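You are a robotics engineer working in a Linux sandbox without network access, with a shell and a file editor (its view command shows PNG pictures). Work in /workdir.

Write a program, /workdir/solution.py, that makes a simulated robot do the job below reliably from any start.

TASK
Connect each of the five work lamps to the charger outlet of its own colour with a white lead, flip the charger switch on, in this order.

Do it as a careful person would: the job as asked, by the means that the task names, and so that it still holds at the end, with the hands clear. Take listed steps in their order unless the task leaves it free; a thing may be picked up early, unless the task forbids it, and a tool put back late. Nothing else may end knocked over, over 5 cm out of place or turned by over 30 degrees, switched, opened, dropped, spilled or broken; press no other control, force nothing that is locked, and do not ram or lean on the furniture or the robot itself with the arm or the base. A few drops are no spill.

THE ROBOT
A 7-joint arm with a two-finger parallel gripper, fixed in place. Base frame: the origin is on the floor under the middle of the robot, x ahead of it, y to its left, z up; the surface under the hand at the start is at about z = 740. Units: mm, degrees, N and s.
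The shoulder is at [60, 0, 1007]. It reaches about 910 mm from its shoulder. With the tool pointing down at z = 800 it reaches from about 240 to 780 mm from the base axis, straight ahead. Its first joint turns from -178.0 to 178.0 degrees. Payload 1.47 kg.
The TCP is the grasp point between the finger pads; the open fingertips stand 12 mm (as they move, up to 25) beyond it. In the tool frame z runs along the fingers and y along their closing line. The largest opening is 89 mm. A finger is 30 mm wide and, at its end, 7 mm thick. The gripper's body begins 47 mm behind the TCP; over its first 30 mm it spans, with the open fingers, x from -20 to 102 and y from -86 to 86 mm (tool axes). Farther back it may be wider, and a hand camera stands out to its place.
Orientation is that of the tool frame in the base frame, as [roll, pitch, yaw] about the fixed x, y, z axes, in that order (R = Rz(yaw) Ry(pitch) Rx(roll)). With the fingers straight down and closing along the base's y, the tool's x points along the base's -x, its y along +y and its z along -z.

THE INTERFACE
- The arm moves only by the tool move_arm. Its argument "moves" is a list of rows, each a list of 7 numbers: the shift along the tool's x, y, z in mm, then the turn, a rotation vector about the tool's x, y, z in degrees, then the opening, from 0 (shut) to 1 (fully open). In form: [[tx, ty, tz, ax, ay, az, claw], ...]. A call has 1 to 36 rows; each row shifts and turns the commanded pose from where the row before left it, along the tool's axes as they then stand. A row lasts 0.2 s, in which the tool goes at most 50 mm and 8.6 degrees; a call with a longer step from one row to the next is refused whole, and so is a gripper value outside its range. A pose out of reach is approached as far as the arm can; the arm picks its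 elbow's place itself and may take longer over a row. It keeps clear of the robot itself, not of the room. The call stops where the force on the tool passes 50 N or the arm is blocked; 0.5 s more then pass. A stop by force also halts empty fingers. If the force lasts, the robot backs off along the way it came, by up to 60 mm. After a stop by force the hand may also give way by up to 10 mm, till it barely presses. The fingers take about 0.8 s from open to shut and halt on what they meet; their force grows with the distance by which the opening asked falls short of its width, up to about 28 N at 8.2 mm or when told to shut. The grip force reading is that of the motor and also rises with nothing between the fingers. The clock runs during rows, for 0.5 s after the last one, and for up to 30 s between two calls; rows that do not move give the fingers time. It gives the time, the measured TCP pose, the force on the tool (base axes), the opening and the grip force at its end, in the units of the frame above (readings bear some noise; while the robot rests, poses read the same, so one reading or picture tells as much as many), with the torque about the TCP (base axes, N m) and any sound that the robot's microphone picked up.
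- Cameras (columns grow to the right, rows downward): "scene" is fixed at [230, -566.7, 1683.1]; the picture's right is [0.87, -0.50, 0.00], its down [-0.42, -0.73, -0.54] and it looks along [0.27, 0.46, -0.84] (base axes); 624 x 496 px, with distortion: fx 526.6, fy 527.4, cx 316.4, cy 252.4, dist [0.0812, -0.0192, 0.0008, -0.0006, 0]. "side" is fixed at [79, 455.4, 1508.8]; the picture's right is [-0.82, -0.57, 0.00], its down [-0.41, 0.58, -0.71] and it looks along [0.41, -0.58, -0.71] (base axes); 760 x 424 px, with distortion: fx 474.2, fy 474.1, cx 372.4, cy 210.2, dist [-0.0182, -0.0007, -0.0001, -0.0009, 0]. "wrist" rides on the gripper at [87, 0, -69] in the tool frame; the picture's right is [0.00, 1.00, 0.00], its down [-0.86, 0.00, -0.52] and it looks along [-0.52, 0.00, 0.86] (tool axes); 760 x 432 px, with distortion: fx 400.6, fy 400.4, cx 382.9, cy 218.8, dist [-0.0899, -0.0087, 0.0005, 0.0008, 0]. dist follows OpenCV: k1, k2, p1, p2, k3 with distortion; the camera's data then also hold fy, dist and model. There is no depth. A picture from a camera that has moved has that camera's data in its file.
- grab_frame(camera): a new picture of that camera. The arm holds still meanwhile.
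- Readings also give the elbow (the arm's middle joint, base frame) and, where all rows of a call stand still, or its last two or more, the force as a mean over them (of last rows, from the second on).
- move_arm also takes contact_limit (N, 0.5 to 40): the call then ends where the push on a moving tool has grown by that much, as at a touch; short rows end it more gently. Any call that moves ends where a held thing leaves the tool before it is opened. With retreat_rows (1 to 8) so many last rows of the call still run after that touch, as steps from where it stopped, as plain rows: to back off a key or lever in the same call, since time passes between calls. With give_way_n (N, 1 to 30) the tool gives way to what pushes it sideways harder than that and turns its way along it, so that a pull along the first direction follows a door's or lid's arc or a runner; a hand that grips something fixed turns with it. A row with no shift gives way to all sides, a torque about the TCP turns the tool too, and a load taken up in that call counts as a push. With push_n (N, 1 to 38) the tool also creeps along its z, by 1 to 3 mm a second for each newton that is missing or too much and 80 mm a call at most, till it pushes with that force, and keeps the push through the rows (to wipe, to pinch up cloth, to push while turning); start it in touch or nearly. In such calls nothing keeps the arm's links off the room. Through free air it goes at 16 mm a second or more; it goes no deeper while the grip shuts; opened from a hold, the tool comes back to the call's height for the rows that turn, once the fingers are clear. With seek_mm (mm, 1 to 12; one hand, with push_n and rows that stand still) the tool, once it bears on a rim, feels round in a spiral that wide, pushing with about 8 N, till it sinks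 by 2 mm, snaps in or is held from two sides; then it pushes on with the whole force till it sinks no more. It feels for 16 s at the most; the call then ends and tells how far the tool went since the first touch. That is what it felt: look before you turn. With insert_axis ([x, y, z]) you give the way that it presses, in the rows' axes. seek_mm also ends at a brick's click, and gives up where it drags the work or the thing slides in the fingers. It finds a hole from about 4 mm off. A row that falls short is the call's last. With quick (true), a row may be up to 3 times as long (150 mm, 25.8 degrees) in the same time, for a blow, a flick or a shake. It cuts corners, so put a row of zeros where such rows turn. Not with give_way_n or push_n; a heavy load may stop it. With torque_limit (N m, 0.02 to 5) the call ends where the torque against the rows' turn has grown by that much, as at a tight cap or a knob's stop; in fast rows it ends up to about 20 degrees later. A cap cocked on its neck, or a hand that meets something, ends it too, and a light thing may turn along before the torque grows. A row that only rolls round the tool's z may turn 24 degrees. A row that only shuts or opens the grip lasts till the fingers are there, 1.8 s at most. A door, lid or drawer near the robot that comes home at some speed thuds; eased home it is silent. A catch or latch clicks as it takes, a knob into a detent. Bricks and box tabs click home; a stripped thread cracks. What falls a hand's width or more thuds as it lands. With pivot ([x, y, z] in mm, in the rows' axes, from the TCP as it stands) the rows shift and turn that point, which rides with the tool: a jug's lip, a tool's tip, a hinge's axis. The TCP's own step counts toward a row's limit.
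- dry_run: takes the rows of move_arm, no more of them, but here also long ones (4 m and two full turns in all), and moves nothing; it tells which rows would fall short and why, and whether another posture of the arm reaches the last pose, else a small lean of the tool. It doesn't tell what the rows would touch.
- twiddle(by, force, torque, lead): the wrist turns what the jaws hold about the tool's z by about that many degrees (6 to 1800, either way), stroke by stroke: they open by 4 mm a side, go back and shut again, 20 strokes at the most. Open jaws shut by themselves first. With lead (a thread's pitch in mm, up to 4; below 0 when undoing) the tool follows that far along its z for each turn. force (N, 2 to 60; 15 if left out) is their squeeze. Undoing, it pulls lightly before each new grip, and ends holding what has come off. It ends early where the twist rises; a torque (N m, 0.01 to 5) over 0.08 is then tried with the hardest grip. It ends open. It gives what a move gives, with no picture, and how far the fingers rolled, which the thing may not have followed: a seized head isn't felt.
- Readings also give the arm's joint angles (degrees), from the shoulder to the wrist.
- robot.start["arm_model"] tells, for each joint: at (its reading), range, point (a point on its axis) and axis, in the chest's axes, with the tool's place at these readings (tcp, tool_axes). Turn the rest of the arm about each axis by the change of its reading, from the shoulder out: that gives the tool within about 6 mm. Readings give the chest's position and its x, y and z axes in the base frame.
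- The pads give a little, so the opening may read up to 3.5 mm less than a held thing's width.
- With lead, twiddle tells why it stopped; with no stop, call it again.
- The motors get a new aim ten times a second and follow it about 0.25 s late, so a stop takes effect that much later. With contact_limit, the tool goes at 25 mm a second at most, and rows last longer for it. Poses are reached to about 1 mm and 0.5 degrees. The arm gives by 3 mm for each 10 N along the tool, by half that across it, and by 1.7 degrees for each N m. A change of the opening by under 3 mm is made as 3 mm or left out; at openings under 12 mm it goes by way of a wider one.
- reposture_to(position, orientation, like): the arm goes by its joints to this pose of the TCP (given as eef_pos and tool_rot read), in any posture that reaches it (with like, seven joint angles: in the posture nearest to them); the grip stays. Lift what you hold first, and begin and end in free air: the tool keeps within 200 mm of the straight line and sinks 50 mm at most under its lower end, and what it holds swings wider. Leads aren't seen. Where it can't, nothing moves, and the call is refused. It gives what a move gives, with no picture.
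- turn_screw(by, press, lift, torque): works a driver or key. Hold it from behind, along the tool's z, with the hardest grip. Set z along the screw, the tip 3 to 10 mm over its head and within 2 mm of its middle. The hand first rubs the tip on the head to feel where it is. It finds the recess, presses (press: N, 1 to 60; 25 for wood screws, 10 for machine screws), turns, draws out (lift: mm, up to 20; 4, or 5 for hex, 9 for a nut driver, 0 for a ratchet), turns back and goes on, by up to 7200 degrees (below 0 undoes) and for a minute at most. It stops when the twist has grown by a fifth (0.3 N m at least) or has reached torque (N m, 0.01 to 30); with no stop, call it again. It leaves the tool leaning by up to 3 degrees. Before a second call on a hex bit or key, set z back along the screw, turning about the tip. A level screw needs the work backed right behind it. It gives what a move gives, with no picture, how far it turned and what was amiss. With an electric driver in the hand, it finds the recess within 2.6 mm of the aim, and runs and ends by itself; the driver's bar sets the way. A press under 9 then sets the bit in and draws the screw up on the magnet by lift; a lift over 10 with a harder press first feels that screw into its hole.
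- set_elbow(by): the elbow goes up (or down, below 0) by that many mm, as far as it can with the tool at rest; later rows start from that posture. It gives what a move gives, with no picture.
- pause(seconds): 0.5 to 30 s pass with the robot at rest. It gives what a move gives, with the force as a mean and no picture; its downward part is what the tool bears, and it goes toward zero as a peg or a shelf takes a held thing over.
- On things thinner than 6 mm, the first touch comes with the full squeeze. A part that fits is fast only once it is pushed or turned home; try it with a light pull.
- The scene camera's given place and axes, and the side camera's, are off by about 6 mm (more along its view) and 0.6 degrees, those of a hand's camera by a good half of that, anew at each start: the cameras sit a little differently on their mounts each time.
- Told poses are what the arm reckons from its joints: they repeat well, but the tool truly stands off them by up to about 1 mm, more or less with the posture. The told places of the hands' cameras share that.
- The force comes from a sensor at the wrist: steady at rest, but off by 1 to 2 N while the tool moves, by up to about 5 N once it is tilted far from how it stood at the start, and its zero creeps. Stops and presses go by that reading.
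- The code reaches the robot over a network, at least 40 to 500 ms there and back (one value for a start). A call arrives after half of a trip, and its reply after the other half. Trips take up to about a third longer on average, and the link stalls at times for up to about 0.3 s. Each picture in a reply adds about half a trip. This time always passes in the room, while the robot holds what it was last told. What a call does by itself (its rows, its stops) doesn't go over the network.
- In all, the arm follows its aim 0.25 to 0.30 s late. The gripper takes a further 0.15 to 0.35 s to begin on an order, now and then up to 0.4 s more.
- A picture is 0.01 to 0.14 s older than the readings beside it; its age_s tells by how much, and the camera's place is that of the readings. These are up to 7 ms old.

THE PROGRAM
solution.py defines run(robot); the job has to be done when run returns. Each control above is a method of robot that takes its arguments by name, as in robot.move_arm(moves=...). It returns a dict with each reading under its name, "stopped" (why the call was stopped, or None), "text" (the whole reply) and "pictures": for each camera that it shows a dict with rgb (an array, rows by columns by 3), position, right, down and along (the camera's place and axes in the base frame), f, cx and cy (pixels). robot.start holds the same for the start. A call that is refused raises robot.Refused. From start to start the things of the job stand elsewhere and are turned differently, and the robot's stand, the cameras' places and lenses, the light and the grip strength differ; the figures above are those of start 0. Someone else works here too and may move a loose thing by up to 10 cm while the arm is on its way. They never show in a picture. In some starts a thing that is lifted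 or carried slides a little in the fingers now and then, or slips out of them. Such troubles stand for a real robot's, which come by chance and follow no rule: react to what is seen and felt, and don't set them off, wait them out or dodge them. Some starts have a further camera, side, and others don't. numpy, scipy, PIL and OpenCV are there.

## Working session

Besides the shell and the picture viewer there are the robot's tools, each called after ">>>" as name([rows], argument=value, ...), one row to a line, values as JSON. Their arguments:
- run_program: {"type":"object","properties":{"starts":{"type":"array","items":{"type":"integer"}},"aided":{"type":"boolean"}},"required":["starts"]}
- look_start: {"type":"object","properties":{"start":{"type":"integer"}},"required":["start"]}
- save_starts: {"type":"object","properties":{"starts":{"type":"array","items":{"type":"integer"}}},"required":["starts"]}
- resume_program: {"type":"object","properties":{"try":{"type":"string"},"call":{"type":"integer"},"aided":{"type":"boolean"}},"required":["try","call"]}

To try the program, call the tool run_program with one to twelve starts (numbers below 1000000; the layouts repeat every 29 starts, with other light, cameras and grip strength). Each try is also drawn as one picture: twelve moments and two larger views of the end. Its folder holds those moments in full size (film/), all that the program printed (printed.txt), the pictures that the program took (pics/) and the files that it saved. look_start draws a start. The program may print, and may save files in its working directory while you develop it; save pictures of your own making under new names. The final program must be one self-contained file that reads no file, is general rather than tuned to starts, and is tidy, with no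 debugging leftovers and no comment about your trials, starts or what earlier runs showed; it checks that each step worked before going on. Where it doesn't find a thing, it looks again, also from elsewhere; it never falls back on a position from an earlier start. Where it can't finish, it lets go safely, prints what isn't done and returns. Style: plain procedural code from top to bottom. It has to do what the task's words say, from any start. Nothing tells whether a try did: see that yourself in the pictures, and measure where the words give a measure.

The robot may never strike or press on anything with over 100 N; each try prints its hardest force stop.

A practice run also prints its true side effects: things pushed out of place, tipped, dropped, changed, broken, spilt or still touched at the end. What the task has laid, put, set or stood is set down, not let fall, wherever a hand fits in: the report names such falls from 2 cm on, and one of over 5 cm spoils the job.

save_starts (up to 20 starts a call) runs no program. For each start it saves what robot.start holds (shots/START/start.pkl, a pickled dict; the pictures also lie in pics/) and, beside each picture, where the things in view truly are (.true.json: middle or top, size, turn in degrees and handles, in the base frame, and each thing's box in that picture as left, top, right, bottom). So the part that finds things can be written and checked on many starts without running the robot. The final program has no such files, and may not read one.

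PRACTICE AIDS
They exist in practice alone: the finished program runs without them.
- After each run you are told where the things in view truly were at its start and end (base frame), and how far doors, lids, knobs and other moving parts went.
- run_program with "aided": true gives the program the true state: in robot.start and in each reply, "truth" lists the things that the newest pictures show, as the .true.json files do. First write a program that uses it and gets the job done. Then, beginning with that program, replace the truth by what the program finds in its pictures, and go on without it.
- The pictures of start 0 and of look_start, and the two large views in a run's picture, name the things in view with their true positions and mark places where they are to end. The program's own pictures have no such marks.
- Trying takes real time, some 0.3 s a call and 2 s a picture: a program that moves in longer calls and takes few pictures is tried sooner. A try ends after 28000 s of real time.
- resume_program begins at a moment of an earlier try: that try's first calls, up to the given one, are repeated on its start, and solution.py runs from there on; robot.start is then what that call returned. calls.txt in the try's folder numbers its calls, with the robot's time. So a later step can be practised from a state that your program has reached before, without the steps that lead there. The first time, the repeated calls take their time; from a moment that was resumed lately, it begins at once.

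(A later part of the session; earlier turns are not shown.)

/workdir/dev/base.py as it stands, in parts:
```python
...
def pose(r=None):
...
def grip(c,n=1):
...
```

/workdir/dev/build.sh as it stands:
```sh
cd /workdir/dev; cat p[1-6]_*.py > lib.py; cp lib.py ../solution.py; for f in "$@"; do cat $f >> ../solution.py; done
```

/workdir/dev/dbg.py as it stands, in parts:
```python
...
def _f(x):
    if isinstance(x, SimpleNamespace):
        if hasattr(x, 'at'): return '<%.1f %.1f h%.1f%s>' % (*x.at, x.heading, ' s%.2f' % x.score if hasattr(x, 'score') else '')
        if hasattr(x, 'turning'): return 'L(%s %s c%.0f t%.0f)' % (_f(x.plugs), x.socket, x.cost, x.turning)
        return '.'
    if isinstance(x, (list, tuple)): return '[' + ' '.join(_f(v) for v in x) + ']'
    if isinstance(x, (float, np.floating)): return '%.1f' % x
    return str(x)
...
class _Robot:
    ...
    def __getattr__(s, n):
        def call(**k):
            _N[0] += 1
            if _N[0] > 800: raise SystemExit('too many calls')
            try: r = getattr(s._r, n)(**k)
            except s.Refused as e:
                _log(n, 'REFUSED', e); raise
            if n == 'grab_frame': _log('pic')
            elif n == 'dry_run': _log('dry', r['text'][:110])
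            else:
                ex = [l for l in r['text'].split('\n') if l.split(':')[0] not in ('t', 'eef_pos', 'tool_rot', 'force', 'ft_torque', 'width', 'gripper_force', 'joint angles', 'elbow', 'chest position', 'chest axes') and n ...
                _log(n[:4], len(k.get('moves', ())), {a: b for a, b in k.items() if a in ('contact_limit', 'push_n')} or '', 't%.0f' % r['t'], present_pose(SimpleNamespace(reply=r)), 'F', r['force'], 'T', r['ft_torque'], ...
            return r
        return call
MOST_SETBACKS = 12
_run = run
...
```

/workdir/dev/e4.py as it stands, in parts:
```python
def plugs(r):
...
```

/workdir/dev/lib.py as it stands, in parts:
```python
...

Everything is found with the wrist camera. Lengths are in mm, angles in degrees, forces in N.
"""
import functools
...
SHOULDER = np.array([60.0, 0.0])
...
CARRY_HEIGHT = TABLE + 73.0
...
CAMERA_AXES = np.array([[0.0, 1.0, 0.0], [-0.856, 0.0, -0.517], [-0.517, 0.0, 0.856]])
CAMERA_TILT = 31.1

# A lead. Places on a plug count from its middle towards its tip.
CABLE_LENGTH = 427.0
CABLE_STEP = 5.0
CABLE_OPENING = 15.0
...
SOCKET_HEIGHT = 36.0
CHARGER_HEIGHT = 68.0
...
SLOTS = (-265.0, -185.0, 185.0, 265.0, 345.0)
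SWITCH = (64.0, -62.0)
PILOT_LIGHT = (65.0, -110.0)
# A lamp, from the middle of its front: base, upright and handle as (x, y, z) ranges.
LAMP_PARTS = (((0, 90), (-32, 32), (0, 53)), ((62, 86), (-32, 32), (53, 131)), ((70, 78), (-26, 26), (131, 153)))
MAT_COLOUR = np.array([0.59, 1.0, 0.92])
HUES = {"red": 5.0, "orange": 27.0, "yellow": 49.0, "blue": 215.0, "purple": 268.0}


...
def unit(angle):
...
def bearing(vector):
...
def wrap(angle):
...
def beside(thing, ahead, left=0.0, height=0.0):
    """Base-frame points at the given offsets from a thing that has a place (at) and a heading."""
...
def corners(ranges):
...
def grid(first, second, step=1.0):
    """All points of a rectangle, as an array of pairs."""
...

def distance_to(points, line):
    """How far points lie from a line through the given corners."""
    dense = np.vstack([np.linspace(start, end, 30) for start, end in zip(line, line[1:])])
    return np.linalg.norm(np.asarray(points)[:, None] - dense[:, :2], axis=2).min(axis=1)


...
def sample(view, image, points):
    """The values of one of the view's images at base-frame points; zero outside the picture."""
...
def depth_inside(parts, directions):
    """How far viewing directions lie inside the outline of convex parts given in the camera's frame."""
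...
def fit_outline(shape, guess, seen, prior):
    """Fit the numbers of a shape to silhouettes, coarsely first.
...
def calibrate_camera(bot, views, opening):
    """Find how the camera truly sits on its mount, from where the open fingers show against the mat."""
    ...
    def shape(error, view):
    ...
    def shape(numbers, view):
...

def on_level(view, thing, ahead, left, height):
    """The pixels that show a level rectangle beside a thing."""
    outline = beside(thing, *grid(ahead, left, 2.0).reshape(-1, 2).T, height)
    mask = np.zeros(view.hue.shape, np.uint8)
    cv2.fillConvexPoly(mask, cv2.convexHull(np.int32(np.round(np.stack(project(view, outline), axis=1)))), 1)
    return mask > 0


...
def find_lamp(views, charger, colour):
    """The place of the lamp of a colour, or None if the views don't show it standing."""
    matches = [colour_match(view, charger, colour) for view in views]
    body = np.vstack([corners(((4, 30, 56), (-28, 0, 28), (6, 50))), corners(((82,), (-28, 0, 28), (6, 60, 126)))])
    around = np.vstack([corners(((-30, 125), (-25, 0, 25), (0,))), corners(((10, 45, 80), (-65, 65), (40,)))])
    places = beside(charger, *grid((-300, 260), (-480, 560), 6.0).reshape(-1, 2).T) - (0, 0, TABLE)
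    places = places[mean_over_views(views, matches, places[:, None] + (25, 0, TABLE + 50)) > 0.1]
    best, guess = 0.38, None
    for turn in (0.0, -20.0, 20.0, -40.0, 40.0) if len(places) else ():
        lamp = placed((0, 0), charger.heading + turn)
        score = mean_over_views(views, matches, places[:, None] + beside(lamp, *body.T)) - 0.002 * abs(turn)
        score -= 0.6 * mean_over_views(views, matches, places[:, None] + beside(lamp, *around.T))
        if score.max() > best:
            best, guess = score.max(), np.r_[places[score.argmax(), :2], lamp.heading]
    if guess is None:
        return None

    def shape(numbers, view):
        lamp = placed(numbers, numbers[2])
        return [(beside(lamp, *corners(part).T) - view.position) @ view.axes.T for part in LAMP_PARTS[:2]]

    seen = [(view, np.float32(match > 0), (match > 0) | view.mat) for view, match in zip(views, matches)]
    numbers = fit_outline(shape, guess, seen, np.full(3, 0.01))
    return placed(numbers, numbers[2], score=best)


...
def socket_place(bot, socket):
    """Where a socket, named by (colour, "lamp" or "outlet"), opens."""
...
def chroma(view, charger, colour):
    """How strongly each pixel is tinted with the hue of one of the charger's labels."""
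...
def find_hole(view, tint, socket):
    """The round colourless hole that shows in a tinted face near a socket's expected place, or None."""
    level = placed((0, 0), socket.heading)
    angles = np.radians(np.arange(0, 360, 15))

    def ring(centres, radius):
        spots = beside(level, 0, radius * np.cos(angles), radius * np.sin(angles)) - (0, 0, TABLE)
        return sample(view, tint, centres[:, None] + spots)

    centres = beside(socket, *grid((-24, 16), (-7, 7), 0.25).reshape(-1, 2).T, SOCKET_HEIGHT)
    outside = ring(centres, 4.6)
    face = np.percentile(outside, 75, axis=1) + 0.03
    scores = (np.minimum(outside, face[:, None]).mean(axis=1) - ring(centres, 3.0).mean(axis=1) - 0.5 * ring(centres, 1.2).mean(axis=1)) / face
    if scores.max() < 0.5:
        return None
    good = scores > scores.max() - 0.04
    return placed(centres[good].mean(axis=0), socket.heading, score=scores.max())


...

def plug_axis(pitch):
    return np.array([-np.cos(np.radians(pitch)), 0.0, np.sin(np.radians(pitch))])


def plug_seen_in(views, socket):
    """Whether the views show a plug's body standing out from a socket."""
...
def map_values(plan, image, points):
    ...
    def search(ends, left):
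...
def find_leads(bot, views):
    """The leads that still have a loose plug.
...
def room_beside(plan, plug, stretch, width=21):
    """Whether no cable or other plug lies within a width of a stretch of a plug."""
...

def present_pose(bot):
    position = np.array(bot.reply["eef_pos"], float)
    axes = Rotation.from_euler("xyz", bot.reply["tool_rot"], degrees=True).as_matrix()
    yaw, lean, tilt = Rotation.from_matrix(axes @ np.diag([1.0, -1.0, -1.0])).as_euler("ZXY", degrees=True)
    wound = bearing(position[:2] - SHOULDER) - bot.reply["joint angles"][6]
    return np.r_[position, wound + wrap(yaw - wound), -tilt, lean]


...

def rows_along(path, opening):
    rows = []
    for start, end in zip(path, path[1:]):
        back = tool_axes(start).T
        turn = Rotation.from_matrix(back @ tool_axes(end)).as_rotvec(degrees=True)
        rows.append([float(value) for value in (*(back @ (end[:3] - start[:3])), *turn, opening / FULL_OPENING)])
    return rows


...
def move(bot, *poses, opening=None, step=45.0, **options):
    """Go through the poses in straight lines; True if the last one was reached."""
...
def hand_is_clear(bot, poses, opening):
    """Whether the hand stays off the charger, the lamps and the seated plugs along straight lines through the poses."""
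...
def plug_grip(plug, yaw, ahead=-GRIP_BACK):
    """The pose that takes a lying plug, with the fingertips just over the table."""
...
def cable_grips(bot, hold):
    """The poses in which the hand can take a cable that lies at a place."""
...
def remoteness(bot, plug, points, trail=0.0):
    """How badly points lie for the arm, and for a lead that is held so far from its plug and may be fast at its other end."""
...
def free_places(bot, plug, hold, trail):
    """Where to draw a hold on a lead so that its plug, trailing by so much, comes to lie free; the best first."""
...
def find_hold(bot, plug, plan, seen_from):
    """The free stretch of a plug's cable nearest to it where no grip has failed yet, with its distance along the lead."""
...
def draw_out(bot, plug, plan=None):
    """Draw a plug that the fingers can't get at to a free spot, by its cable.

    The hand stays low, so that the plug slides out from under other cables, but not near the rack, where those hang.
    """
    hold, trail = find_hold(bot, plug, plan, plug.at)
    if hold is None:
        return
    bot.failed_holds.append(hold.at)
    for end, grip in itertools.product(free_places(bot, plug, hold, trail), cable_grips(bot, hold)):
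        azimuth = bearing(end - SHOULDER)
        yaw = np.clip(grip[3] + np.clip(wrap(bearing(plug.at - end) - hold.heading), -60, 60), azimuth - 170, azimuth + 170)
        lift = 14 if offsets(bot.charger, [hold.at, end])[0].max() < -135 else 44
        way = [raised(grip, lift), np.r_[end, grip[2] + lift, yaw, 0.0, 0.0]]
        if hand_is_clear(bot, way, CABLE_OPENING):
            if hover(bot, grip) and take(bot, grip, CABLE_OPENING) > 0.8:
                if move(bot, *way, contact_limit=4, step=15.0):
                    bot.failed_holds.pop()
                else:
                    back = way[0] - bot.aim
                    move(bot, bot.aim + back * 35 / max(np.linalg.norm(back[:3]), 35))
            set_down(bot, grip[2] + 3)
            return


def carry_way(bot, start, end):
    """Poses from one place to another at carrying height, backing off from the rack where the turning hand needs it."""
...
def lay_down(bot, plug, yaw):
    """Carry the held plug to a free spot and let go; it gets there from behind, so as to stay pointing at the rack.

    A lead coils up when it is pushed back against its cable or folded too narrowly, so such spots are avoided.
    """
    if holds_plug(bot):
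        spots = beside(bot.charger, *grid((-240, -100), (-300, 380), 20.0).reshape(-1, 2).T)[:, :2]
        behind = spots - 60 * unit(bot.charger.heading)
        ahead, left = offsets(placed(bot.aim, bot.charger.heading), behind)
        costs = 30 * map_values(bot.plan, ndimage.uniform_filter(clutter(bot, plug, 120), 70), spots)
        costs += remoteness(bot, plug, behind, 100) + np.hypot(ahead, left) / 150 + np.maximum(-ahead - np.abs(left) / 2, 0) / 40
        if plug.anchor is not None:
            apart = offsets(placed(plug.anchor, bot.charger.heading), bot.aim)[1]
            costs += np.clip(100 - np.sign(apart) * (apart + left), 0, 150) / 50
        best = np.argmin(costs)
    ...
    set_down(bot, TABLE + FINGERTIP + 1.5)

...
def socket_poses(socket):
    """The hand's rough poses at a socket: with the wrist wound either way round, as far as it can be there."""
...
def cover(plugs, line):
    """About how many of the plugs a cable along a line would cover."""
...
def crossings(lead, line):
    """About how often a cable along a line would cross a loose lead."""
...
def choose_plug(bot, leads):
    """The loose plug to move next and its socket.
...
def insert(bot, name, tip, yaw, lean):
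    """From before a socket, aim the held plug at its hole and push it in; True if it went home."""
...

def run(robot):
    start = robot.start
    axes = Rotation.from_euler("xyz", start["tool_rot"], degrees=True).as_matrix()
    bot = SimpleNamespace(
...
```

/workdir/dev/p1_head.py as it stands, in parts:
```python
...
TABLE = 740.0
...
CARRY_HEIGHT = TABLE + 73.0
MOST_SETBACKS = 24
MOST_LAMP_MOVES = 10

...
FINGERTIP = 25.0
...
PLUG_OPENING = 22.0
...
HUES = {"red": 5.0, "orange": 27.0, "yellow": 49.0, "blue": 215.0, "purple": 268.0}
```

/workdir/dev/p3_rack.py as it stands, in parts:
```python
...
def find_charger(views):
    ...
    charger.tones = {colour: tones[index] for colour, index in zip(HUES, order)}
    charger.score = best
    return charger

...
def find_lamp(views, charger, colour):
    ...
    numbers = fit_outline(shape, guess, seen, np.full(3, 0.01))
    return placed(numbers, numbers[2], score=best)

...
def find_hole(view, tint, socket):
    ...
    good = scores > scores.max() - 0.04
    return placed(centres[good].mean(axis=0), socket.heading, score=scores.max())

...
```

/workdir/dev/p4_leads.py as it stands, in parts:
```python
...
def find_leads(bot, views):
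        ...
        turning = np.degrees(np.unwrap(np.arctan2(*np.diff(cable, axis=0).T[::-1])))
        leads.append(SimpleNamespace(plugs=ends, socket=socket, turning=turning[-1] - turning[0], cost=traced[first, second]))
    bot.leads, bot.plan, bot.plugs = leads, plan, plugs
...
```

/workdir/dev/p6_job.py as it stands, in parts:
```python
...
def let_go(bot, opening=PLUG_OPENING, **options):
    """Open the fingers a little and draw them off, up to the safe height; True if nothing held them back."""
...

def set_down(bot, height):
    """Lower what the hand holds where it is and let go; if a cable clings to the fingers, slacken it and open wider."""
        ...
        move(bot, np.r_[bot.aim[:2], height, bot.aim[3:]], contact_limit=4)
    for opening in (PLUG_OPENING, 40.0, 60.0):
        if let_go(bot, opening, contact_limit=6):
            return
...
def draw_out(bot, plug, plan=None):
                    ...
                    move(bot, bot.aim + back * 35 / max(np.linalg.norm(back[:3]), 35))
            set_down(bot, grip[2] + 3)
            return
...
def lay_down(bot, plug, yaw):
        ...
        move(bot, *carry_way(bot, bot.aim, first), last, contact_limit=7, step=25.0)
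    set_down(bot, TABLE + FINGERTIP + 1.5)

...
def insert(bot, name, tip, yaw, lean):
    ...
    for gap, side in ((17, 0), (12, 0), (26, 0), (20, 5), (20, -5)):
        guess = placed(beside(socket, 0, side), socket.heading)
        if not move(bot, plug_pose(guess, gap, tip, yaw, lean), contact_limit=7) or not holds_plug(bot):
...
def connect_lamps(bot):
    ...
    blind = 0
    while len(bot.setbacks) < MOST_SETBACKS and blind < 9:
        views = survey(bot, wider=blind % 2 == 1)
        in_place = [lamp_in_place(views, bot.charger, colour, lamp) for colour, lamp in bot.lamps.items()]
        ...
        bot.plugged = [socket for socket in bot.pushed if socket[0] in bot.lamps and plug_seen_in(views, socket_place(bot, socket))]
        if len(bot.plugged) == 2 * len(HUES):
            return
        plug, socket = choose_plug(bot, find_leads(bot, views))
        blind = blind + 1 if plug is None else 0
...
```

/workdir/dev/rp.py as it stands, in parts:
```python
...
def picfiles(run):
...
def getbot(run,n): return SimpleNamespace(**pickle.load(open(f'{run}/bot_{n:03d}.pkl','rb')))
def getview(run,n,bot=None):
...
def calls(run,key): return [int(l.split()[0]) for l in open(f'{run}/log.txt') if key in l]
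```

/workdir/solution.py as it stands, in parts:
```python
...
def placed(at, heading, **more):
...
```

View /workdir/view/s.jpg

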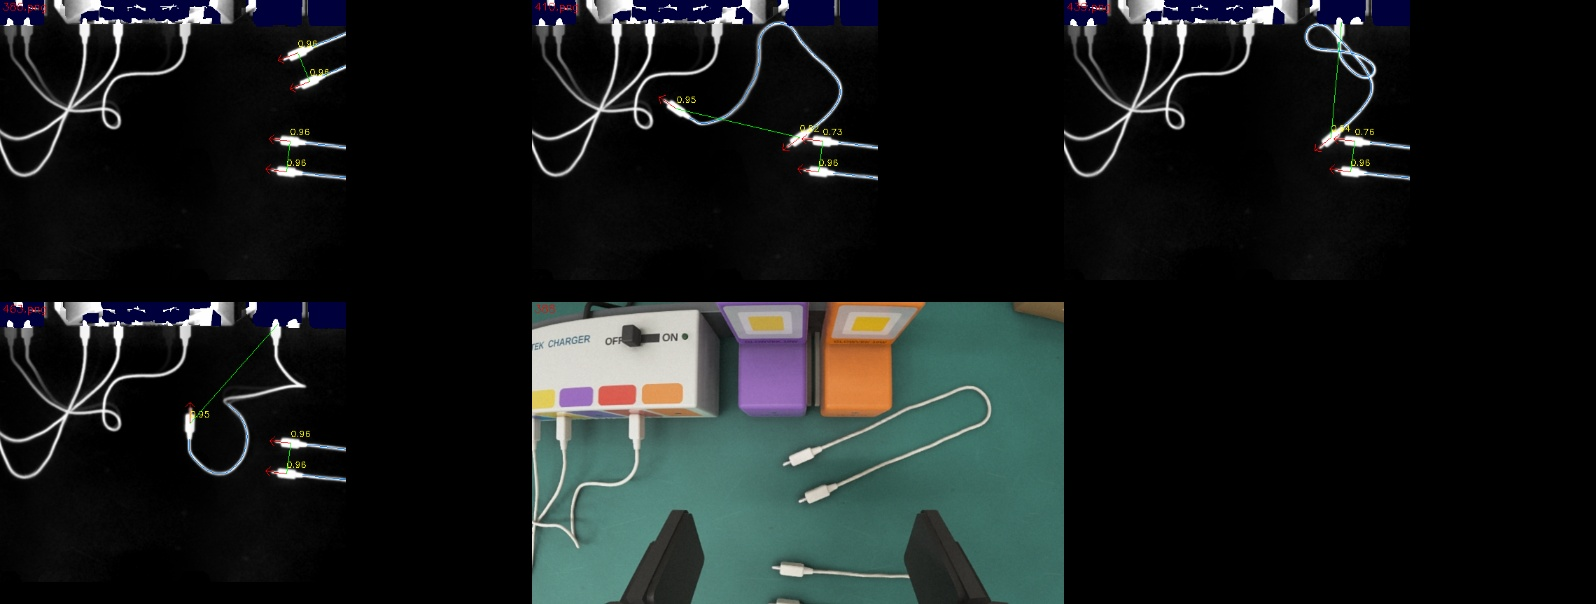

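```bash
cd /workdir/dev; python3 - <<'EOF'
import re
def sub(f,*pairs):
    s=open(f).read()
    for a,b in pairs:
        assert s.count(a)==1,(f,a,s.count(a))
        s=s.replace(a,b)
    open(f,'w').write(s)
sub('p1_head.py',("MOST_SETBACKS = 24\n","MOST_ROUNDS = 40\n"))
sub('p3_rack.py',("    charger.score = best\n",""),("return placed(numbers, numbers[2], score=best)","return placed(numbers, numbers[2])"),
    ("socket.heading, score=scores.max())","socket.heading)"))
sub('p4_leads.py',(", cost=traced[first, second]))","))"))
sub('p6_job.py',("def set_down(bot, height):","def set_down(bot, height, opening):"),
    ('''    for opening in (PLUG_OPENING, 40.0, 60.0):
        if let_go(bot, opening, contact_limit=6):''','''    for wider in (0.0, 18.0, 36.0):
        if let_go(bot, opening + wider, contact_limit=6):'''),
    ("set_down(bot, grip[2] + 3)","set_down(bot, grip[2] + 3, PLUG_OPENING)"),
    ("set_down(bot, TABLE + FINGERTIP + 1.5)","set_down(bot, TABLE + FINGERTIP + 1.5, 2 * PLUG_OPENING)"),
    ("    while len(bot.setbacks) < MOST_SETBACKS and blind < 9:\n","    for _ in range(MOST_ROUNDS):\n"),
    ("        if len(bot.plugged) == 2 * len(HUES):\n            return\n","        if len(bot.plugged) == 2 * len(HUES) or blind > 8:\n            return\n"))
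sub('dbg.py',("MOST_SETBACKS = 12","MOST_ROUNDS = 26"),("'L(%s %s c%.0f t%.0f)' % (_f(x.plugs), x.socket, x.cost, x.turning)","'L(%s %s t%.0f)' % (_f(x.plugs), x.socket, x.turning)"),("_N[0] > 800","_N[0] > 1000"))
EOF
bash build.sh; python3 - <<'EOF'
import ast,re,collections
s=open('/workdir/solution.py').read(); t=ast.parse(s)
names=collections.Counter(n.id for n in ast.walk(t) if isinstance(n,ast.Name) and isinstance(n.ctx,ast.Load))
for n in t.body:
    if isinstance(n,ast.FunctionDef):
        if not names[n.name]: print('unused fn',n.name)
        loc={x.id for x in ast.walk(n) if isinstance(x,ast.Name) and isinstance(x.ctx,ast.Store)}|{a.arg for a in n.args.args}
        used={x.id for x in ast.walk(n) if isinstance(x,ast.Name) and isinstance(x.ctx,ast.Load)}
        if loc-used-{'_'}: print(n.name,'unused',loc-used-{'_'})
        if not ast.get_docstring(n): print('  nodoc',n.name,end='')
    if isinstance(n,ast.Assign) and not names[n.targets[0].id]: print('unused const',n.targets[0].id)
print()
attrs=collections.Counter(n.attr for n in ast.walk(t) if isinstance(n,ast.Attribute) and isinstance(n.ctx,ast.Load))
for n in ast.walk(t):
    if isinstance(n,ast.Call) and getattr(n.func,'id','') in('SimpleNamespace','placed'):
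        for k in n.keywords:
            if k.arg and not attrs[k.arg]: print('unused attr',k.arg)
L=s.split('\n'); print(len(L),sum(len(l)>120 for l in L),sum(len(l)>130 for l in L),max(map(len,L)))
EOF
```

```text
  nodoc unit  nodoc bearing  nodoc wrap  nodoc placed  nodoc corners  nodoc look  nodoc plug_axis  nodoc map_values  nodoc same_place  nodoc other_end  nodoc tool_axes  nodoc raised  nodoc present_pose  nodoc path_through  nodoc rows_along  nodoc map_round  nodoc within_reach  nodoc holds_plugunused fn run
  nodoc run
1367 35 11 147
```

```bash
cd /workdir/dev; awk 'length>120{print FILENAME":"FNR": "$0}' p[1-6]_*.py
```

```text
p2_camera.py:139:             errors = [0.5 + 0.5 * np.tanh(depth_inside(shape(trial, view), directions) * view.lens[0, 0] / blur) - inside
p2_camera.py:168:     bot.camera_error = fit_outline(shape, np.zeros(6), [(views[0], dark, known)], np.array([0.05] * 3 + [10.0, 10.0, 1.0]))
p3_rack.py:21:     blank = [cv2.GaussianBlur(np.float32((view.saturation < 0.2) & (view.brightness > 1)), (0, 0), 1.5) for view in views]
p3_rack.py:43:     seen = [(view, np.float32(view.coloured), on_level(view, charger, (0, 34), (-116, 116), CHARGER_HEIGHT)) for view in views]
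p3_rack.py:49:         masks = [on_level(view, charger, (9, 20), (left - 15, left + 15), CHARGER_HEIGHT) & view.coloured for view in views]
p3_rack.py:129:     return view.saturation * view.brightness * np.maximum(np.cos(np.radians(2 * wrap(view.hue - charger.tones[colour][0]).clip(-45, 45))), 0)
p3_rack.py:144:     scores = (np.minimum(outside, face[:, None]).mean(axis=1) - ring(centres, 3.0).mean(axis=1) - 0.5 * ring(centres, 1.2).mean(axis=1)) / face
p4_leads.py:41:     free = (ahead < np.where(np.abs(left) < 150, -5, 6)) | (ahead > 110) | (left < SLOTS[0] - 45) | (left > SLOTS[-1] + 45)
p4_leads.py:207:     trials = [placed(beside(place, 0, left), place.heading + turn) for left in np.arange(-7, 7.1) for turn in range(-12, 13, 4)]
p4_leads.py:208:     hold = max(trials, key=lambda trial: map_values(plan, plan.white, beside(trial, np.arange(-16, 17), np.c_[[-1, 1]])).mean())
p5_motion.py:88:     fingers = [(16, opening / 2 + wide, depth) for wide, depth in ((7, 24), (12, 6), (17, -12), (24, -24), (35, -31), (43, -36), (48, -42))]
p5_motion.py:89:     layers = [((-thick, thick), wide, depth) for thick, wide, depth in fingers] + [((-20, 104), 58, -47), ((-40, 104), 58, -77)]
p5_motion.py:90:     hand = np.vstack([corners((np.linspace(*span, 12), np.linspace(-wide, wide, 12), (depth,))) for span, wide, depth in layers])
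p6_job.py:72:         move(bot, np.r_[bot.aim[:2] + 25 * unit(bearing(bot.reply["force"])), CARRY_HEIGHT, bot.aim[3:]], contact_limit=6)
p6_job.py:83:     """How badly points lie for the arm, and for a lead that is held so far from its plug and may be fast at its other end."""
p6_job.py:99:     costs = (0.25 * map_values(bot.plan, others, np.linspace(hold.at + 0 * pulls, ends, 150)).mean(axis=0) + 1 / 150) * lengths
p6_job.py:100:     costs += 30 * map_values(bot.plan, ndimage.uniform_filter(others, 70), rests) + np.maximum(trail + 90 - span, 0) / 10
p6_job.py:107:     """The free stretch of a plug's cable nearest to it where no grip has failed yet, with its distance along the lead."""
p6_job.py:110:         if not cable_grips(bot, place) or any(np.linalg.norm(place.at - failed) < 22 for failed in bot.failed_holds[-6:]):
p6_job.py:132:         yaw = np.clip(grip[3] + np.clip(wrap(bearing(plug.at - end) - hold.heading), -60, 60), azimuth - 170, azimuth + 170)
p6_job.py:169:         costs += remoteness(bot, plug, behind, 100) + np.hypot(ahead, left) / 150 + np.maximum(-ahead - np.abs(left) / 2, 0) / 40
p6_job.py:180:     """Move a plug that can't go to its socket from where it lies: by a free part of itself if it has one, else by its cable.
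p6_job.py:191:         grips = [plug_grip(found, yaw, ahead) for ahead in (0, 10, -10, 20, -20) if room_beside(plan, found, (ahead - 18, ahead + 18))]
p6_job.py:281:         near = [plug for plug, (ahead, left) in zip(bot.plugs, places) if ahead > -24 and abs(left - slot) < 55 and plug.score > 0.6]
p6_job.py:288:     """Find the lamps, and put those outside the rack's slots that still need their plug into free slots near their outlets."""
p6_job.py:296:         rows, columns = linear_sum_assignment([[(slot - bot.charger.outlets[colour]) ** 2 for slot in free] for colour in astray])
p6_job.py:354:         effort += 0.9 * (covered[0] or awkward[0]) + 0.4 * covered[1] + 0.7 * awkward[1] + 0.8 * cover(plugs[1:], trips[0])
p6_job.py:357:         harms = [1.3 * cover(other.plugs, course) + 0.6 * crossings(other, course) + 0.5 * sum(cover(other.plugs, trip) for trip in trips)
p6_job.py:371:     colours = [colour for colour in bot.lamps if (colour, "lamp") not in bot.plugged and (colour, "outlet") not in bot.plugged]
p6_job.py:382:     schemes = itertools.product(itertools.permutations(range(len(leads)), count), itertools.permutations(range(len(colours)), count))
p6_job.py:494:     if move(bot, *carry_way(bot, grip, before), near, contact_limit=7, step=25.0) and insert(bot, name, tip, final, lean):
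p6_job.py:513:         bot.plugged = [socket for socket in bot.pushed if socket[0] in bot.lamps and plug_seen_in(views, socket_place(bot, socket))]
p6_job.py:533:     flanks = np.array([sample(view, view.brightness, beside(bot.charger, SWITCH[0] + side, lefts, 86)) for side in (-7, 7)]).min(axis=0)
p6_job.py:535:     pilot = sample(view, view.brightness, beside(bot.charger, *(PILOT_LIGHT + grid((-4, 4), (-4, 3)).reshape(-1, 2)).T, CHARGER_HEIGHT))
p6_job.py:576:         charger=None, lamps={}, leads=[], plugs=[], plan=None, pushed=set(), plugged=[], setbacks=[], failed_holds=[], lamp_moves=0, snapped=False)
```

```bash
cd /workdir/dev; cat > ed.py <<'EOF'
def sub(f,*pairs):
    s=open(f).read()
    for a,b in pairs:
        assert s.count(a)==1,(f,a,s.count(a))
        s=s.replace(a,b)
    open(f,'w').write(s)
EOF
python3 - <<'EOF'
from ed import sub
sub('p1_head.py',
('''Everything is found with the wrist camera. Lengths are in mm, angles in degrees, forces in N.
''','''The program finds the charger and the lamps, stands stray lamps in the rack, and then moves one plug after another:
it maps the table, traces the cables to learn which plugs belong together, takes a plug and pushes it into its socket.
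Everything is found with the wrist camera. Lengths are in mm, angles in degrees, forces in N.
'''),
('''CAMERA_TILT = 31.1
''','''CAMERA_TILT = 31.1
# Cuts through the hand, each at its z: how far a finger stands out beyond the opening; the body's x range and half width.
FINGER_CUTS = ((24, 7), (6, 12), (-12, 17), (-24, 24), (-31, 35), (-36, 43), (-42, 48))
BODY_CUTS = ((-47, (-20, 104), 58), (-77, (-40, 104), 58))
'''.replace("# Cuts through the hand, each at its z: how far a finger stands out beyond the opening; the body's x range and half width.","# Cuts through the hand, each with its z: a finger's thickness; the body's x range and half width.")),
('''131, 153)))
MAT_COLOUR''','''131, 153)))

# Colours: the mat's red, green and blue in white light, and the hues of the labels and lamps.
MAT_COLOUR'''),
('''def distance_to(points, line):''','''def patch(thing, ahead, left, height=0.0, step=1.0):
    """Base-frame points that fill a level rectangle beside a thing."""
    return beside(thing, *grid(ahead, left, step).reshape(-1, 2).T, height)


def distance_to(points, line):'''))
sub('p2_camera.py',
('''            errors = [0.5 + 0.5 * np.tanh(depth_inside(shape(trial, view), directions) * view.lens[0, 0] / blur) - inside
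                      for view, directions, inside in bands]
''','''            errors = []
            for view, directions, inside in bands:
                pixels = depth_inside(shape(trial, view), directions) * view.lens[0, 0]
                errors.append(0.5 + 0.5 * np.tanh(pixels / blur) - inside)
'''),
('''    bot.camera_error = fit_outline(shape, np.zeros(6), [(views[0], dark, known)], np.array([0.05] * 3 + [10.0, 10.0, 1.0]))
''','''    prior = np.array([0.05, 0.05, 0.05, 10.0, 10.0, 1.0])
    bot.camera_error = fit_outline(shape, np.zeros(6), [(views[0], dark, known)], prior)
'''))
sub('p3_rack.py',
('''    blank = [cv2.GaussianBlur(np.float32((view.saturation < 0.2) & (view.brightness > 1)), (0, 0), 1.5) for view in views]
''','''    blank = [cv2.GaussianBlur(np.float32((view.saturation < 0.2) & (view.brightness > 1)), (0, 0), 1.5)
             for view in views]
'''),
('''    seen = [(view, np.float32(view.coloured), on_level(view, charger, (0, 34), (-116, 116), CHARGER_HEIGHT)) for view in views]
''','''    seen = [(view, np.float32(view.coloured), on_top(view, charger, (0, 34), (-116, 116))) for view in views]
'''),
("on_level(view, charger, (9, 20), (left - 15, left + 15), CHARGER_HEIGHT)","on_top(view, charger, (9, 20), (left - 15, left + 15))"),
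('''def on_level(view, thing, ahead, left, height):
    """The pixels that show a level rectangle beside a thing."""
    outline = beside(thing, *grid(ahead, left, 2.0).reshape(-1, 2).T, height)
''','''def on_top(view, charger, ahead, left):
    """The pixels that show a rectangle on the charger's top."""
    outline = patch(charger, ahead, left, CHARGER_HEIGHT, 2.0)
'''),
("beside(charger, *grid((-300, 260), (-480, 560), 6.0).reshape(-1, 2).T) - (0, 0, TABLE)","patch(charger, (-300, 260), (-480, 560), step=6.0) - (0, 0, TABLE)"),
('''    return view.saturation * view.brightness * np.maximum(np.cos(np.radians(2 * wrap(view.hue - charger.tones[colour][0]).clip(-45, 45))), 0)
''','''    apart = wrap(view.hue - charger.tones[colour][0]).clip(-45, 45)
    return view.saturation * view.brightness * np.maximum(np.cos(np.radians(2 * apart)), 0)
'''),
("beside(socket, *grid((-24, 16), (-7, 7), 0.25).reshape(-1, 2).T, SOCKET_HEIGHT)","patch(socket, (-24, 16), (-7, 7), SOCKET_HEIGHT, 0.25)"),
('''    scores = (np.minimum(outside, face[:, None]).mean(axis=1) - ring(centres, 3.0).mean(axis=1) - 0.5 * ring(centres, 1.2).mean(axis=1)) / face
''','''    inside = ring(centres, 3.0).mean(axis=1) + 0.5 * ring(centres, 1.2).mean(axis=1)
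    scores = (np.minimum(outside, face[:, None]).mean(axis=1) - inside) / face
'''),
('''def plug_axis(pitch):
''','''def plug_axis(pitch):
    """Where a held plug points in the tool frame, if it dips by this angle."""
'''))
sub('p4_leads.py',
('''    free = (ahead < np.where(np.abs(left) < 150, -5, 6)) | (ahead > 110) | (left < SLOTS[0] - 45) | (left > SLOTS[-1] + 45)
''','''    free = (ahead < np.where(np.abs(left) < 150, -5, 6)) | (ahead > 110)
    free |= (left < SLOTS[0] - 45) | (left > SLOTS[-1] + 45)
'''),
('''    trials = [placed(beside(place, 0, left), place.heading + turn) for left in np.arange(-7, 7.1) for turn in range(-12, 13, 4)]
    hold = max(trials, key=lambda trial: map_values(plan, plan.white, beside(trial, np.arange(-16, 17), np.c_[[-1, 1]])).mean())
    middle, *sides = (map_values(plan, plan.white, beside(hold, *grid((-17, 17), span).reshape(-1, 2).T))
                      for span in ((0, 0), (6, 17), (-17, -6)))
''','''    trials = [placed(beside(place, 0, left), place.heading + turn)
              for left in range(-7, 8) for turn in range(-12, 13, 4)]
    hold = max(trials, key=lambda trial: map_values(plan, plan.white, patch(trial, (-16, 16), (-1, 1))).mean())
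    middle, *sides = (map_values(plan, plan.white, patch(hold, (-17, 17), span))
                      for span in ((0, 0), (6, 17), (-17, -6)))
'''))
sub('p5_motion.py',
('''    fingers = [(16, opening / 2 + wide, depth) for wide, depth in ((7, 24), (12, 6), (17, -12), (24, -24), (35, -31), (43, -36), (48, -42))]
    layers = [((-thick, thick), wide, depth) for thick, wide, depth in fingers] + [((-20, 104), 58, -47), ((-40, 104), 58, -77)]
    hand = np.vstack([corners((np.linspace(*span, 12), np.linspace(-wide, wide, 12), (depth,))) for span, wide, depth in layers])
''','''    cuts = [(depth, (-16, 16), opening / 2 + thickness) for depth, thickness in FINGER_CUTS] + list(BODY_CUTS)
    hand = np.vstack([corners((np.linspace(*span, 12), np.linspace(-half, half, 12), (depth,)))
                      for depth, span, half in cuts])
'''),
('''def present_pose(bot):
''','''def present_pose(bot):
    """The measured pose, with the yaw wound as the wrist's last joint is."""
'''),
('''def rows_along(path, opening):
''','''def rows_along(path, opening):
    """The rows of move_arm that lead from pose to pose."""
'''))
sub('p6_job.py',
('''        move(bot, np.r_[bot.aim[:2] + 25 * unit(bearing(bot.reply["force"])), CARRY_HEIGHT, bot.aim[3:]], contact_limit=6)
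''','''        slacker = bot.aim[:2] + 25 * unit(bearing(bot.reply["force"]))
        move(bot, np.r_[slacker, CARRY_HEIGHT, bot.aim[3:]], contact_limit=6)
'''),
('"""How badly points lie for the arm, and for a lead that is held so far from its plug and may be fast at its other end."""',
 '"""How badly points lie for the arm, and for a lead held so far from its plug that may be fast at its other end."""'),
('''    costs = (0.25 * map_values(bot.plan, others, np.linspace(hold.at + 0 * pulls, ends, 150)).mean(axis=0) + 1 / 150) * lengths
    costs += 30 * map_values(bot.plan, ndimage.uniform_filter(others, 70), rests) + np.maximum(trail + 90 - span, 0) / 10
    costs += (1 + pulls @ unit(hold.heading) / lengths) ** 2
''','''    crossed = map_values(bot.plan, others, np.linspace(hold.at, ends, 150)).mean(axis=0)
    costs = (0.25 * crossed + 1 / 150) * lengths + 30 * map_values(bot.plan, ndimage.uniform_filter(others, 70), rests)
    costs += np.maximum(trail + 90 - span, 0) / 10 + (1 + pulls @ unit(hold.heading) / lengths) ** 2
'''),
('"""The free stretch of a plug\'s cable nearest to it where no grip has failed yet, with its distance along the lead."""',
 '"""The nearest free stretch of a plug\'s cable where no grip has failed yet, and its distance along the lead."""'),
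('''        if not cable_grips(bot, place) or any(np.linalg.norm(place.at - failed) < 22 for failed in bot.failed_holds[-6:]):
''','''        has_failed = any(np.linalg.norm(place.at - failed) < 22 for failed in bot.failed_holds[-6:])
        if has_failed or not cable_grips(bot, place):
'''),
('''        azimuth = bearing(end - SHOULDER)
        yaw = np.clip(grip[3] + np.clip(wrap(bearing(plug.at - end) - hold.heading), -60, 60), azimuth - 170, azimuth + 170)
''','''        azimuth, turn = bearing(end - SHOULDER), np.clip(wrap(bearing(plug.at - end) - hold.heading), -60, 60)
        yaw = np.clip(grip[3] + turn, azimuth - 170, azimuth + 170)
'''),
("beside(bot.charger, *grid((-240, -100), (-300, 380), 20.0).reshape(-1, 2).T)[:, :2]","patch(bot.charger, (-240, -100), (-300, 380), step=20.0)[:, :2]"),
('''        costs += remoteness(bot, plug, behind, 100) + np.hypot(ahead, left) / 150 + np.maximum(-ahead - np.abs(left) / 2, 0) / 40
''','''        costs += remoteness(bot, plug, behind, 100) + np.hypot(ahead, left) / 150
        costs += np.maximum(-ahead - np.abs(left) / 2, 0) / 40
'''),
('''"""Move a plug that can't go to its socket from where it lies: by a free part of itself if it has one, else by its cable.''',
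 '''"""Move a plug that can't go to its socket from where it lies: by a free part of itself, else by its cable.'''),
('''        grips = [plug_grip(found, yaw, ahead) for ahead in (0, 10, -10, 20, -20) if room_beside(plan, found, (ahead - 18, ahead + 18))]
''','''        grips = [plug_grip(found, yaw, ahead) for ahead in (0, 10, -10, 20, -20)
                 if room_beside(plan, found, (ahead - 18, ahead + 18))]
'''),
('''        near = [plug for plug, (ahead, left) in zip(bot.plugs, places) if ahead > -24 and abs(left - slot) < 55 and plug.score > 0.6]
''','''        near = [plug for plug, (ahead, left) in zip(bot.plugs, places)
                if ahead > -24 and abs(left - slot) < 55 and plug.score > 0.6]
'''),
('"""Find the lamps, and put those outside the rack\'s slots that still need their plug into free slots near their outlets."""',
 '"""Find the lamps; those outside the rack that still need their plug go into free slots near their outlets."""'),
('''        rows, columns = linear_sum_assignment([[(slot - bot.charger.outlets[colour]) ** 2 for slot in free] for colour in astray])
        for row, column in zip(rows, columns):
''','''        spans = [[(slot - bot.charger.outlets[colour]) ** 2 for slot in free] for colour in astray]
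        for row, column in zip(*linear_sum_assignment(spans)):
'''),
('''        effort += 0.9 * (covered[0] or awkward[0]) + 0.4 * covered[1] + 0.7 * awkward[1] + 0.8 * cover(plugs[1:], trips[0])
        effort += 0.5 * (len(socket_poses(sockets[1])) < 2)
''','''        effort += 0.9 * (covered[0] or awkward[0]) + 0.4 * covered[1] + 0.7 * awkward[1]
        effort += 0.8 * cover(plugs[1:], trips[0]) + 0.5 * (len(socket_poses(sockets[1])) < 2)
'''),
('''        harms = [1.3 * cover(other.plugs, course) + 0.6 * crossings(other, course) + 0.5 * sum(cover(other.plugs, trip) for trip in trips)
                 for other in leads]
''','''        harms = [1.3 * cover(other.plugs, course) + 0.6 * crossings(other, course)
                 + 0.5 * sum(cover(other.plugs, trip) for trip in trips) for other in leads]
'''),
('''    colours = [colour for colour in bot.lamps if (colour, "lamp") not in bot.plugged and (colour, "outlet") not in bot.plugged]
''','''    begun = [colour for colour, _ in bot.plugged]
    colours = [colour for colour in bot.lamps if colour not in begun]
'''),
('''    schemes = itertools.product(itertools.permutations(range(len(leads)), count), itertools.permutations(range(len(colours)), count))
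''','''    schemes = itertools.product(*(itertools.permutations(range(len(things)), count) for things in (leads, colours)))
'''),
('''    if move(bot, *carry_way(bot, grip, before), near, contact_limit=7, step=25.0) and insert(bot, name, tip, final, lean):
''','''    carried = move(bot, *carry_way(bot, grip, before), near, contact_limit=7, step=25.0)
    if carried and insert(bot, name, tip, final, lean):
'''),
('''        bot.plugged = [socket for socket in bot.pushed if socket[0] in bot.lamps and plug_seen_in(views, socket_place(bot, socket))]
''','''        bot.plugged = [socket for socket in sorted(bot.pushed)
                       if socket[0] in bot.lamps and plug_seen_in(views, socket_place(bot, socket))]
'''),
('''    flanks = np.array([sample(view, view.brightness, beside(bot.charger, SWITCH[0] + side, lefts, 86)) for side in (-7, 7)]).min(axis=0)
''','''    flanks = sample(view, view.brightness, beside(bot.charger, SWITCH[0] + np.c_[[-7, 7]], lefts, 86)).min(axis=0)
'''),
('''    pilot = sample(view, view.brightness, beside(bot.charger, *(PILOT_LIGHT + grid((-4, 4), (-4, 3)).reshape(-1, 2)).T, CHARGER_HEIGHT))
''','''    light = placed(beside(bot.charger, *PILOT_LIGHT), bot.charger.heading)
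    pilot = sample(view, view.brightness, patch(light, (-4, 4), (-4, 3), CHARGER_HEIGHT))
'''),
('''def run(robot):
''','''def run(robot):
    """Do the job. All that is known about the robot and the table is kept in bot."""
'''),
('''        charger=None, lamps={}, leads=[], plugs=[], plan=None, pushed=set(), plugged=[], setbacks=[], failed_holds=[], lamp_moves=0, snapped=False)
''','''        charger=None, lamps={}, leads=[], plugs=[], plan=None,
        pushed=set(), plugged=[], snapped=False, setbacks=[], failed_holds=[], lamp_moves=0)
'''))
EOF
awk 'length>120{print FILENAME":"FNR": "$0}' p[1-6]_*.py; bash build.sh dbg.py; cat old6/p[1-6]_*.py > lib6.py
cat > reg.py <<'EOF'
# offline regression: the tidied sources against lib6 on recorded pictures
from rp import *
import lib, lib6, copy
def both(f,*a):
    return [getattr(m,f)(*copy.deepcopy(a)) for m in (lib6,lib)]
for r in ('026_start163','026_start170'):
    r='/workdir/runs/'+r; pf=sorted(picfiles(r))
    b=getbot(r,pf[4]); vs=[getview(r,k,b) for k in pf[:3]]
    print('charger',[(c.at,round(c.heading,2)) for c in both('find_charger',vs)])
    vs=[getview(r,k,b) for k in pf[3:6]]
    print('lamp',[(c.at,round(c.heading,2)) for c in both('find_lamp',vs,b.charger,'red')])
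    es=[]
    for m in (lib6,lib):
        bb=getbot(r,pf[0]); m.calibrate_camera(bb,[getview(r,k,bb) for k in pf[:3]],88.8); es.append(bb.camera_error)
    print('cal',es)
    for n in calls(r,'find_leads')[:9:2]:
        ks=[k for k in pf if k<=n][-6:]; b=getbot(r,[k for k in pf if k>n][0]); vs=[getview(r,k,b) for k in ks]; out=[]
        for m in (lib6,lib):
            bb=copy.deepcopy(b); L=m.find_leads(bb,vs); p,s=m.choose_plug(bb,L); m.look_over=lambda bot,p: bb.plan
            h,tr=m.find_hold(bb,p,bb.plan,p.at)
            out.append((p.at,s,h and h.at,h and m.free_places(bb,p,h,tr)[0],m.hand_is_clear(bb,[m.plug_grip(p,p.heading+180)],22)))
        print(n,*out,sep='\n   ')
    n=calls(r,'find_hole')[0]; b=getbot(r,n); v=getview(r,n,b); nm=tuple(re.search(r'insert \[\[(\w+) (\w+)',open(r+'/log.txt').read()).groups())
    print('hole',[m.find_hole(v,m.chroma(v,b.charger,nm[0]),socket_place(b,nm)).at for m in (lib6,lib)])
    b=getbot(r,pf[-1]); v=getview(r,pf[-1],b)
    for m in (lib6,lib): m.look_down=lambda *a: [v]
    print('switch',both('switch_is_on',b))
EOF
python3 reg.py
```

```text
p2_camera.py:139:             errors = [0.5 + 0.5 * np.tanh(depth_inside(shape(trial, view), directions) * view.lens[0, 0] / blur) - inside
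p2_camera.py:168:     bot.camera_error = fit_outline(shape, np.zeros(6), [(views[0], dark, known)], np.array([0.05] * 3 + [10.0, 10.0, 1.0]))
p3_rack.py:21:     blank = [cv2.GaussianBlur(np.float32((view.saturation < 0.2) & (view.brightness > 1)), (0, 0), 1.5) for view in views]
p3_rack.py:43:     seen = [(view, np.float32(view.coloured), on_level(view, charger, (0, 34), (-116, 116), CHARGER_HEIGHT)) for view in views]
p3_rack.py:49:         masks = [on_level(view, charger, (9, 20), (left - 15, left + 15), CHARGER_HEIGHT) & view.coloured for view in views]
p3_rack.py:129:     return view.saturation * view.brightness * np.maximum(np.cos(np.radians(2 * wrap(view.hue - charger.tones[colour][0]).clip(-45, 45))), 0)
p3_rack.py:144:     scores = (np.minimum(outside, face[:, None]).mean(axis=1) - ring(centres, 3.0).mean(axis=1) - 0.5 * ring(centres, 1.2).mean(axis=1)) / face
p4_leads.py:41:     free = (ahead < np.where(np.abs(left) < 150, -5, 6)) | (ahead > 110) | (left < SLOTS[0] - 45) | (left > SLOTS[-1] + 45)
p4_leads.py:207:     trials = [placed(beside(place, 0, left), place.heading + turn) for left in np.arange(-7, 7.1) for turn in range(-12, 13, 4)]
p4_leads.py:208:     hold = max(trials, key=lambda trial: map_values(plan, plan.white, beside(trial, np.arange(-16, 17), np.c_[[-1, 1]])).mean())
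p5_motion.py:88:     fingers = [(16, opening / 2 + wide, depth) for wide, depth in ((7, 24), (12, 6), (17, -12), (24, -24), (35, -31), (43, -36), (48, -42))]
p5_motion.py:89:     layers = [((-thick, thick), wide, depth) for thick, wide, depth in fingers] + [((-20, 104), 58, -47), ((-40, 104), 58, -77)]
p5_motion.py:90:     hand = np.vstack([corners((np.linspace(*span, 12), np.linspace(-wide, wide, 12), (depth,))) for span, wide, depth in layers])
p6_job.py:72:         move(bot, np.r_[bot.aim[:2] + 25 * unit(bearing(bot.reply["force"])), CARRY_HEIGHT, bot.aim[3:]], contact_limit=6)
p6_job.py:83:     """How badly points lie for the arm, and for a lead that is held so far from its plug and may be fast at its other end."""
p6_job.py:99:     costs = (0.25 * map_values(bot.plan, others, np.linspace(hold.at + 0 * pulls, ends, 150)).mean(axis=0) + 1 / 150) * lengths
p6_job.py:100:     costs += 30 * map_values(bot.plan, ndimage.uniform_filter(others, 70), rests) + np.maximum(trail + 90 - span, 0) / 10
p6_job.py:107:     """The free stretch of a plug's cable nearest to it where no grip has failed yet, with its distance along the lead."""
p6_job.py:110:         if not cable_grips(bot, place) or any(np.linalg.norm(place.at - failed) < 22 for failed in bot.failed_holds[-6:]):
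p6_job.py:132:         yaw = np.clip(grip[3] + np.clip(wrap(bearing(plug.at - end) - hold.heading), -60, 60), azimuth - 170, azimuth + 170)
p6_job.py:169:         costs += remoteness(bot, plug, behind, 100) + np.hypot(ahead, left) / 150 + np.maximum(-ahead - np.abs(left) / 2, 0) / 40
p6_job.py:180:     """Move a plug that can't go to its socket from where it lies: by a free part of itself if it has one, else by its cable.
p6_job.py:191:         grips = [plug_grip(found, yaw, ahead) for ahead in (0, 10, -10, 20, -20) if room_beside(plan, found, (ahead - 18, ahead + 18))]
p6_job.py:281:         near = [plug for plug, (ahead, left) in zip(bot.plugs, places) if ahead > -24 and abs(left - slot) < 55 and plug.score > 0.6]
p6_job.py:288:     """Find the lamps, and put those outside the rack's slots that still need their plug into free slots near their outlets."""
p6_job.py:296:         rows, columns = linear_sum_assignment([[(slot - bot.charger.outlets[colour]) ** 2 for slot in free] for colour in astray])
p6_job.py:354:         effort += 0.9 * (covered[0] or awkward[0]) + 0.4 * covered[1] + 0.7 * awkward[1] + 0.8 * cover(plugs[1:], trips[0])
p6_job.py:357:         harms = [1.3 * cover(other.plugs, course) + 0.6 * crossings(other, course) + 0.5 * sum(cover(other.plugs, trip) for trip in trips)
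p6_job.py:371:     colours = [colour for colour in bot.lamps if (colour, "lamp") not in bot.plugged and (colour, "outlet") not in bot.plugged]
p6_job.py:382:     schemes = itertools.product(itertools.permutations(range(len(leads)), count), itertools.permutations(range(len(colours)), count))
p6_job.py:494:     if move(bot, *carry_way(bot, grip, before), near, contact_limit=7, step=25.0) and insert(bot, name, tip, final, lean):
p6_job.py:513:         bot.plugged = [socket for socket in bot.pushed if socket[0] in bot.lamps and plug_seen_in(views, socket_place(bot, socket))]
p6_job.py:533:     flanks = np.array([sample(view, view.brightness, beside(bot.charger, SWITCH[0] + side, lefts, 86)) for side in (-7, 7)]).min(axis=0)
p6_job.py:535:     pilot = sample(view, view.brightness, beside(bot.charger, *(PILOT_LIGHT + grid((-4, 4), (-4, 3)).reshape(-1, 2)).T, CHARGER_HEIGHT))
p6_job.py:576:         charger=None, lamps={}, leads=[], plugs=[], plan=None, pushed=set(), plugged=[], setbacks=[], failed_holds=[], lamp_moves=0, snapped=False)
charger [(array([ 674.14, -115.59]), 0.04), (array([ 674.14, -115.59]), 0.04)]
lamp [(array([674.96,  69.9 ]), 0.21), (array([674.96,  69.9 ]), 0.21)]
cal [array([1.26, 0.4 , 7.48, 0.01, 0.05, 0.21]), array([1.26, 0.4 , 7.48, 0.01, 0.05, 0.21])]
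24
   (array([602.21,  41.8 ]), ('blue', 'outlet'), array([598.84,  84.67]), array([528.84, 154.67]), True)
   (array([602.21,  41.8 ]), ('blue', 'outlet'), array([598.84,  84.67]), array([528.84, 154.67]), True)
77
   (array([544.41, 157.19]), ('blue', 'lamp'), array([515.31, 186.43]), array([545.31, 276.43]), True)
   (array([544.41, 157.19]), ('blue', 'lamp'), array([515.31, 186.43]), array([545.31, 276.43]), True)
135
   (array([631.  , -94.98]), ('red', 'outlet'), array([ 610.44, -180.61]), array([420.44, -30.61]), False)
   (array([631.  , -94.98]), ('red', 'outlet'), array([ 610.44, -180.61]), array([420.44, -30.61]), False)
190
   (array([ 611.07, -233.1 ]), ('purple', 'lamp'), array([ 616.1 , -277.77]), array([ 446.1 , -307.77]), False)
   (array([ 611.07, -233.1 ]), ('purple', 'lamp'), array([ 616.1 , -277.77]), array([ 446.1 , -307.77]), False)
240
   (array([ 547.77, -135.01]), ('purple', 'outlet'), array([ 492.32, -164.86]), array([ 402.32, -194.86]), True)
   (array([ 547.77, -135.01]), ('purple', 'outlet'), array([ 492.32, -164.86]), array([ 402.32, -194.86]), True)
hole [array([672.53, -26.69]), array([672.53, -26.69])]
switch [np.True_, np.True_]
charger [(array([ 674.78, -116.04]), -0.05), (array([ 674.78, -116.04]), -0.05)]
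lamp [(array([675.65,  69.37]), 0.2), (array([675.65,  69.37]), 0.2)]
cal [array([-2.49, -0.93,  4.44,  0.03,  0.03,  0.06]), array([-2.49, -0.93,  4.44,  0.03,  0.03,  0.06])]
24
   (array([532.43,  35.51]), ('red', 'outlet'), array([ 598.61, -113.24]), array([ 408.61, -223.24]), True)
   (array([532.43,  35.51]), ('red', 'outlet'), array([ 598.61, -113.24]), array([ 408.61, -223.24]), True)
76
   (array([588.54, 147.1 ]), ('blue', 'outlet'), array([607.44, 184.22]), array([537.44, 274.22]), True)
   (array([588.54, 147.1 ]), ('blue', 'outlet'), array([607.44, 184.22]), array([537.44, 274.22]), True)
134
   (array([543.54, -55.  ]), ('yellow', 'lamp'), array([503.56, -49.91]), array([393.56,   0.09]), True)
   (array([543.54, -55.  ]), ('yellow', 'lamp'), array([503.56, -49.91]), array([393.56,   0.09]), True)
192
   (array([492.94, -94.2 ]), ('red', 'lamp'), array([ 437.21, -204.78]), array([ 347.21, -254.78]), True)
   (array([492.94, -94.2 ]), ('red', 'lamp'), array([ 437.21, -204.78]), array([ 347.21, -254.78]), True)
258
   (array([ 590.65, -205.8 ]), ('red', 'lamp'), array([ 489.  , -200.81]), array([419.  , -90.81]), True)
   (array([ 590.65, -205.8 ]), ('red', 'lamp'), array([ 489.  , -200.81]), array([419.  , -90.81]), True)
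hole [array([671.61, -28.17]), array([671.61, -28.17])]
switch [np.True_, np.True_]Traceback (most recent call last):
  File "<stdin>", line 2, in <module>
  File "/workdir/dev/ed.py", line 4, in sub
    assert s.count(a)==1,(f,a,s.count(a))
           ^^^^^^^^^^^^^
AssertionError: ('p1_head.py', 'def distance_to(points, line):', 0)
```

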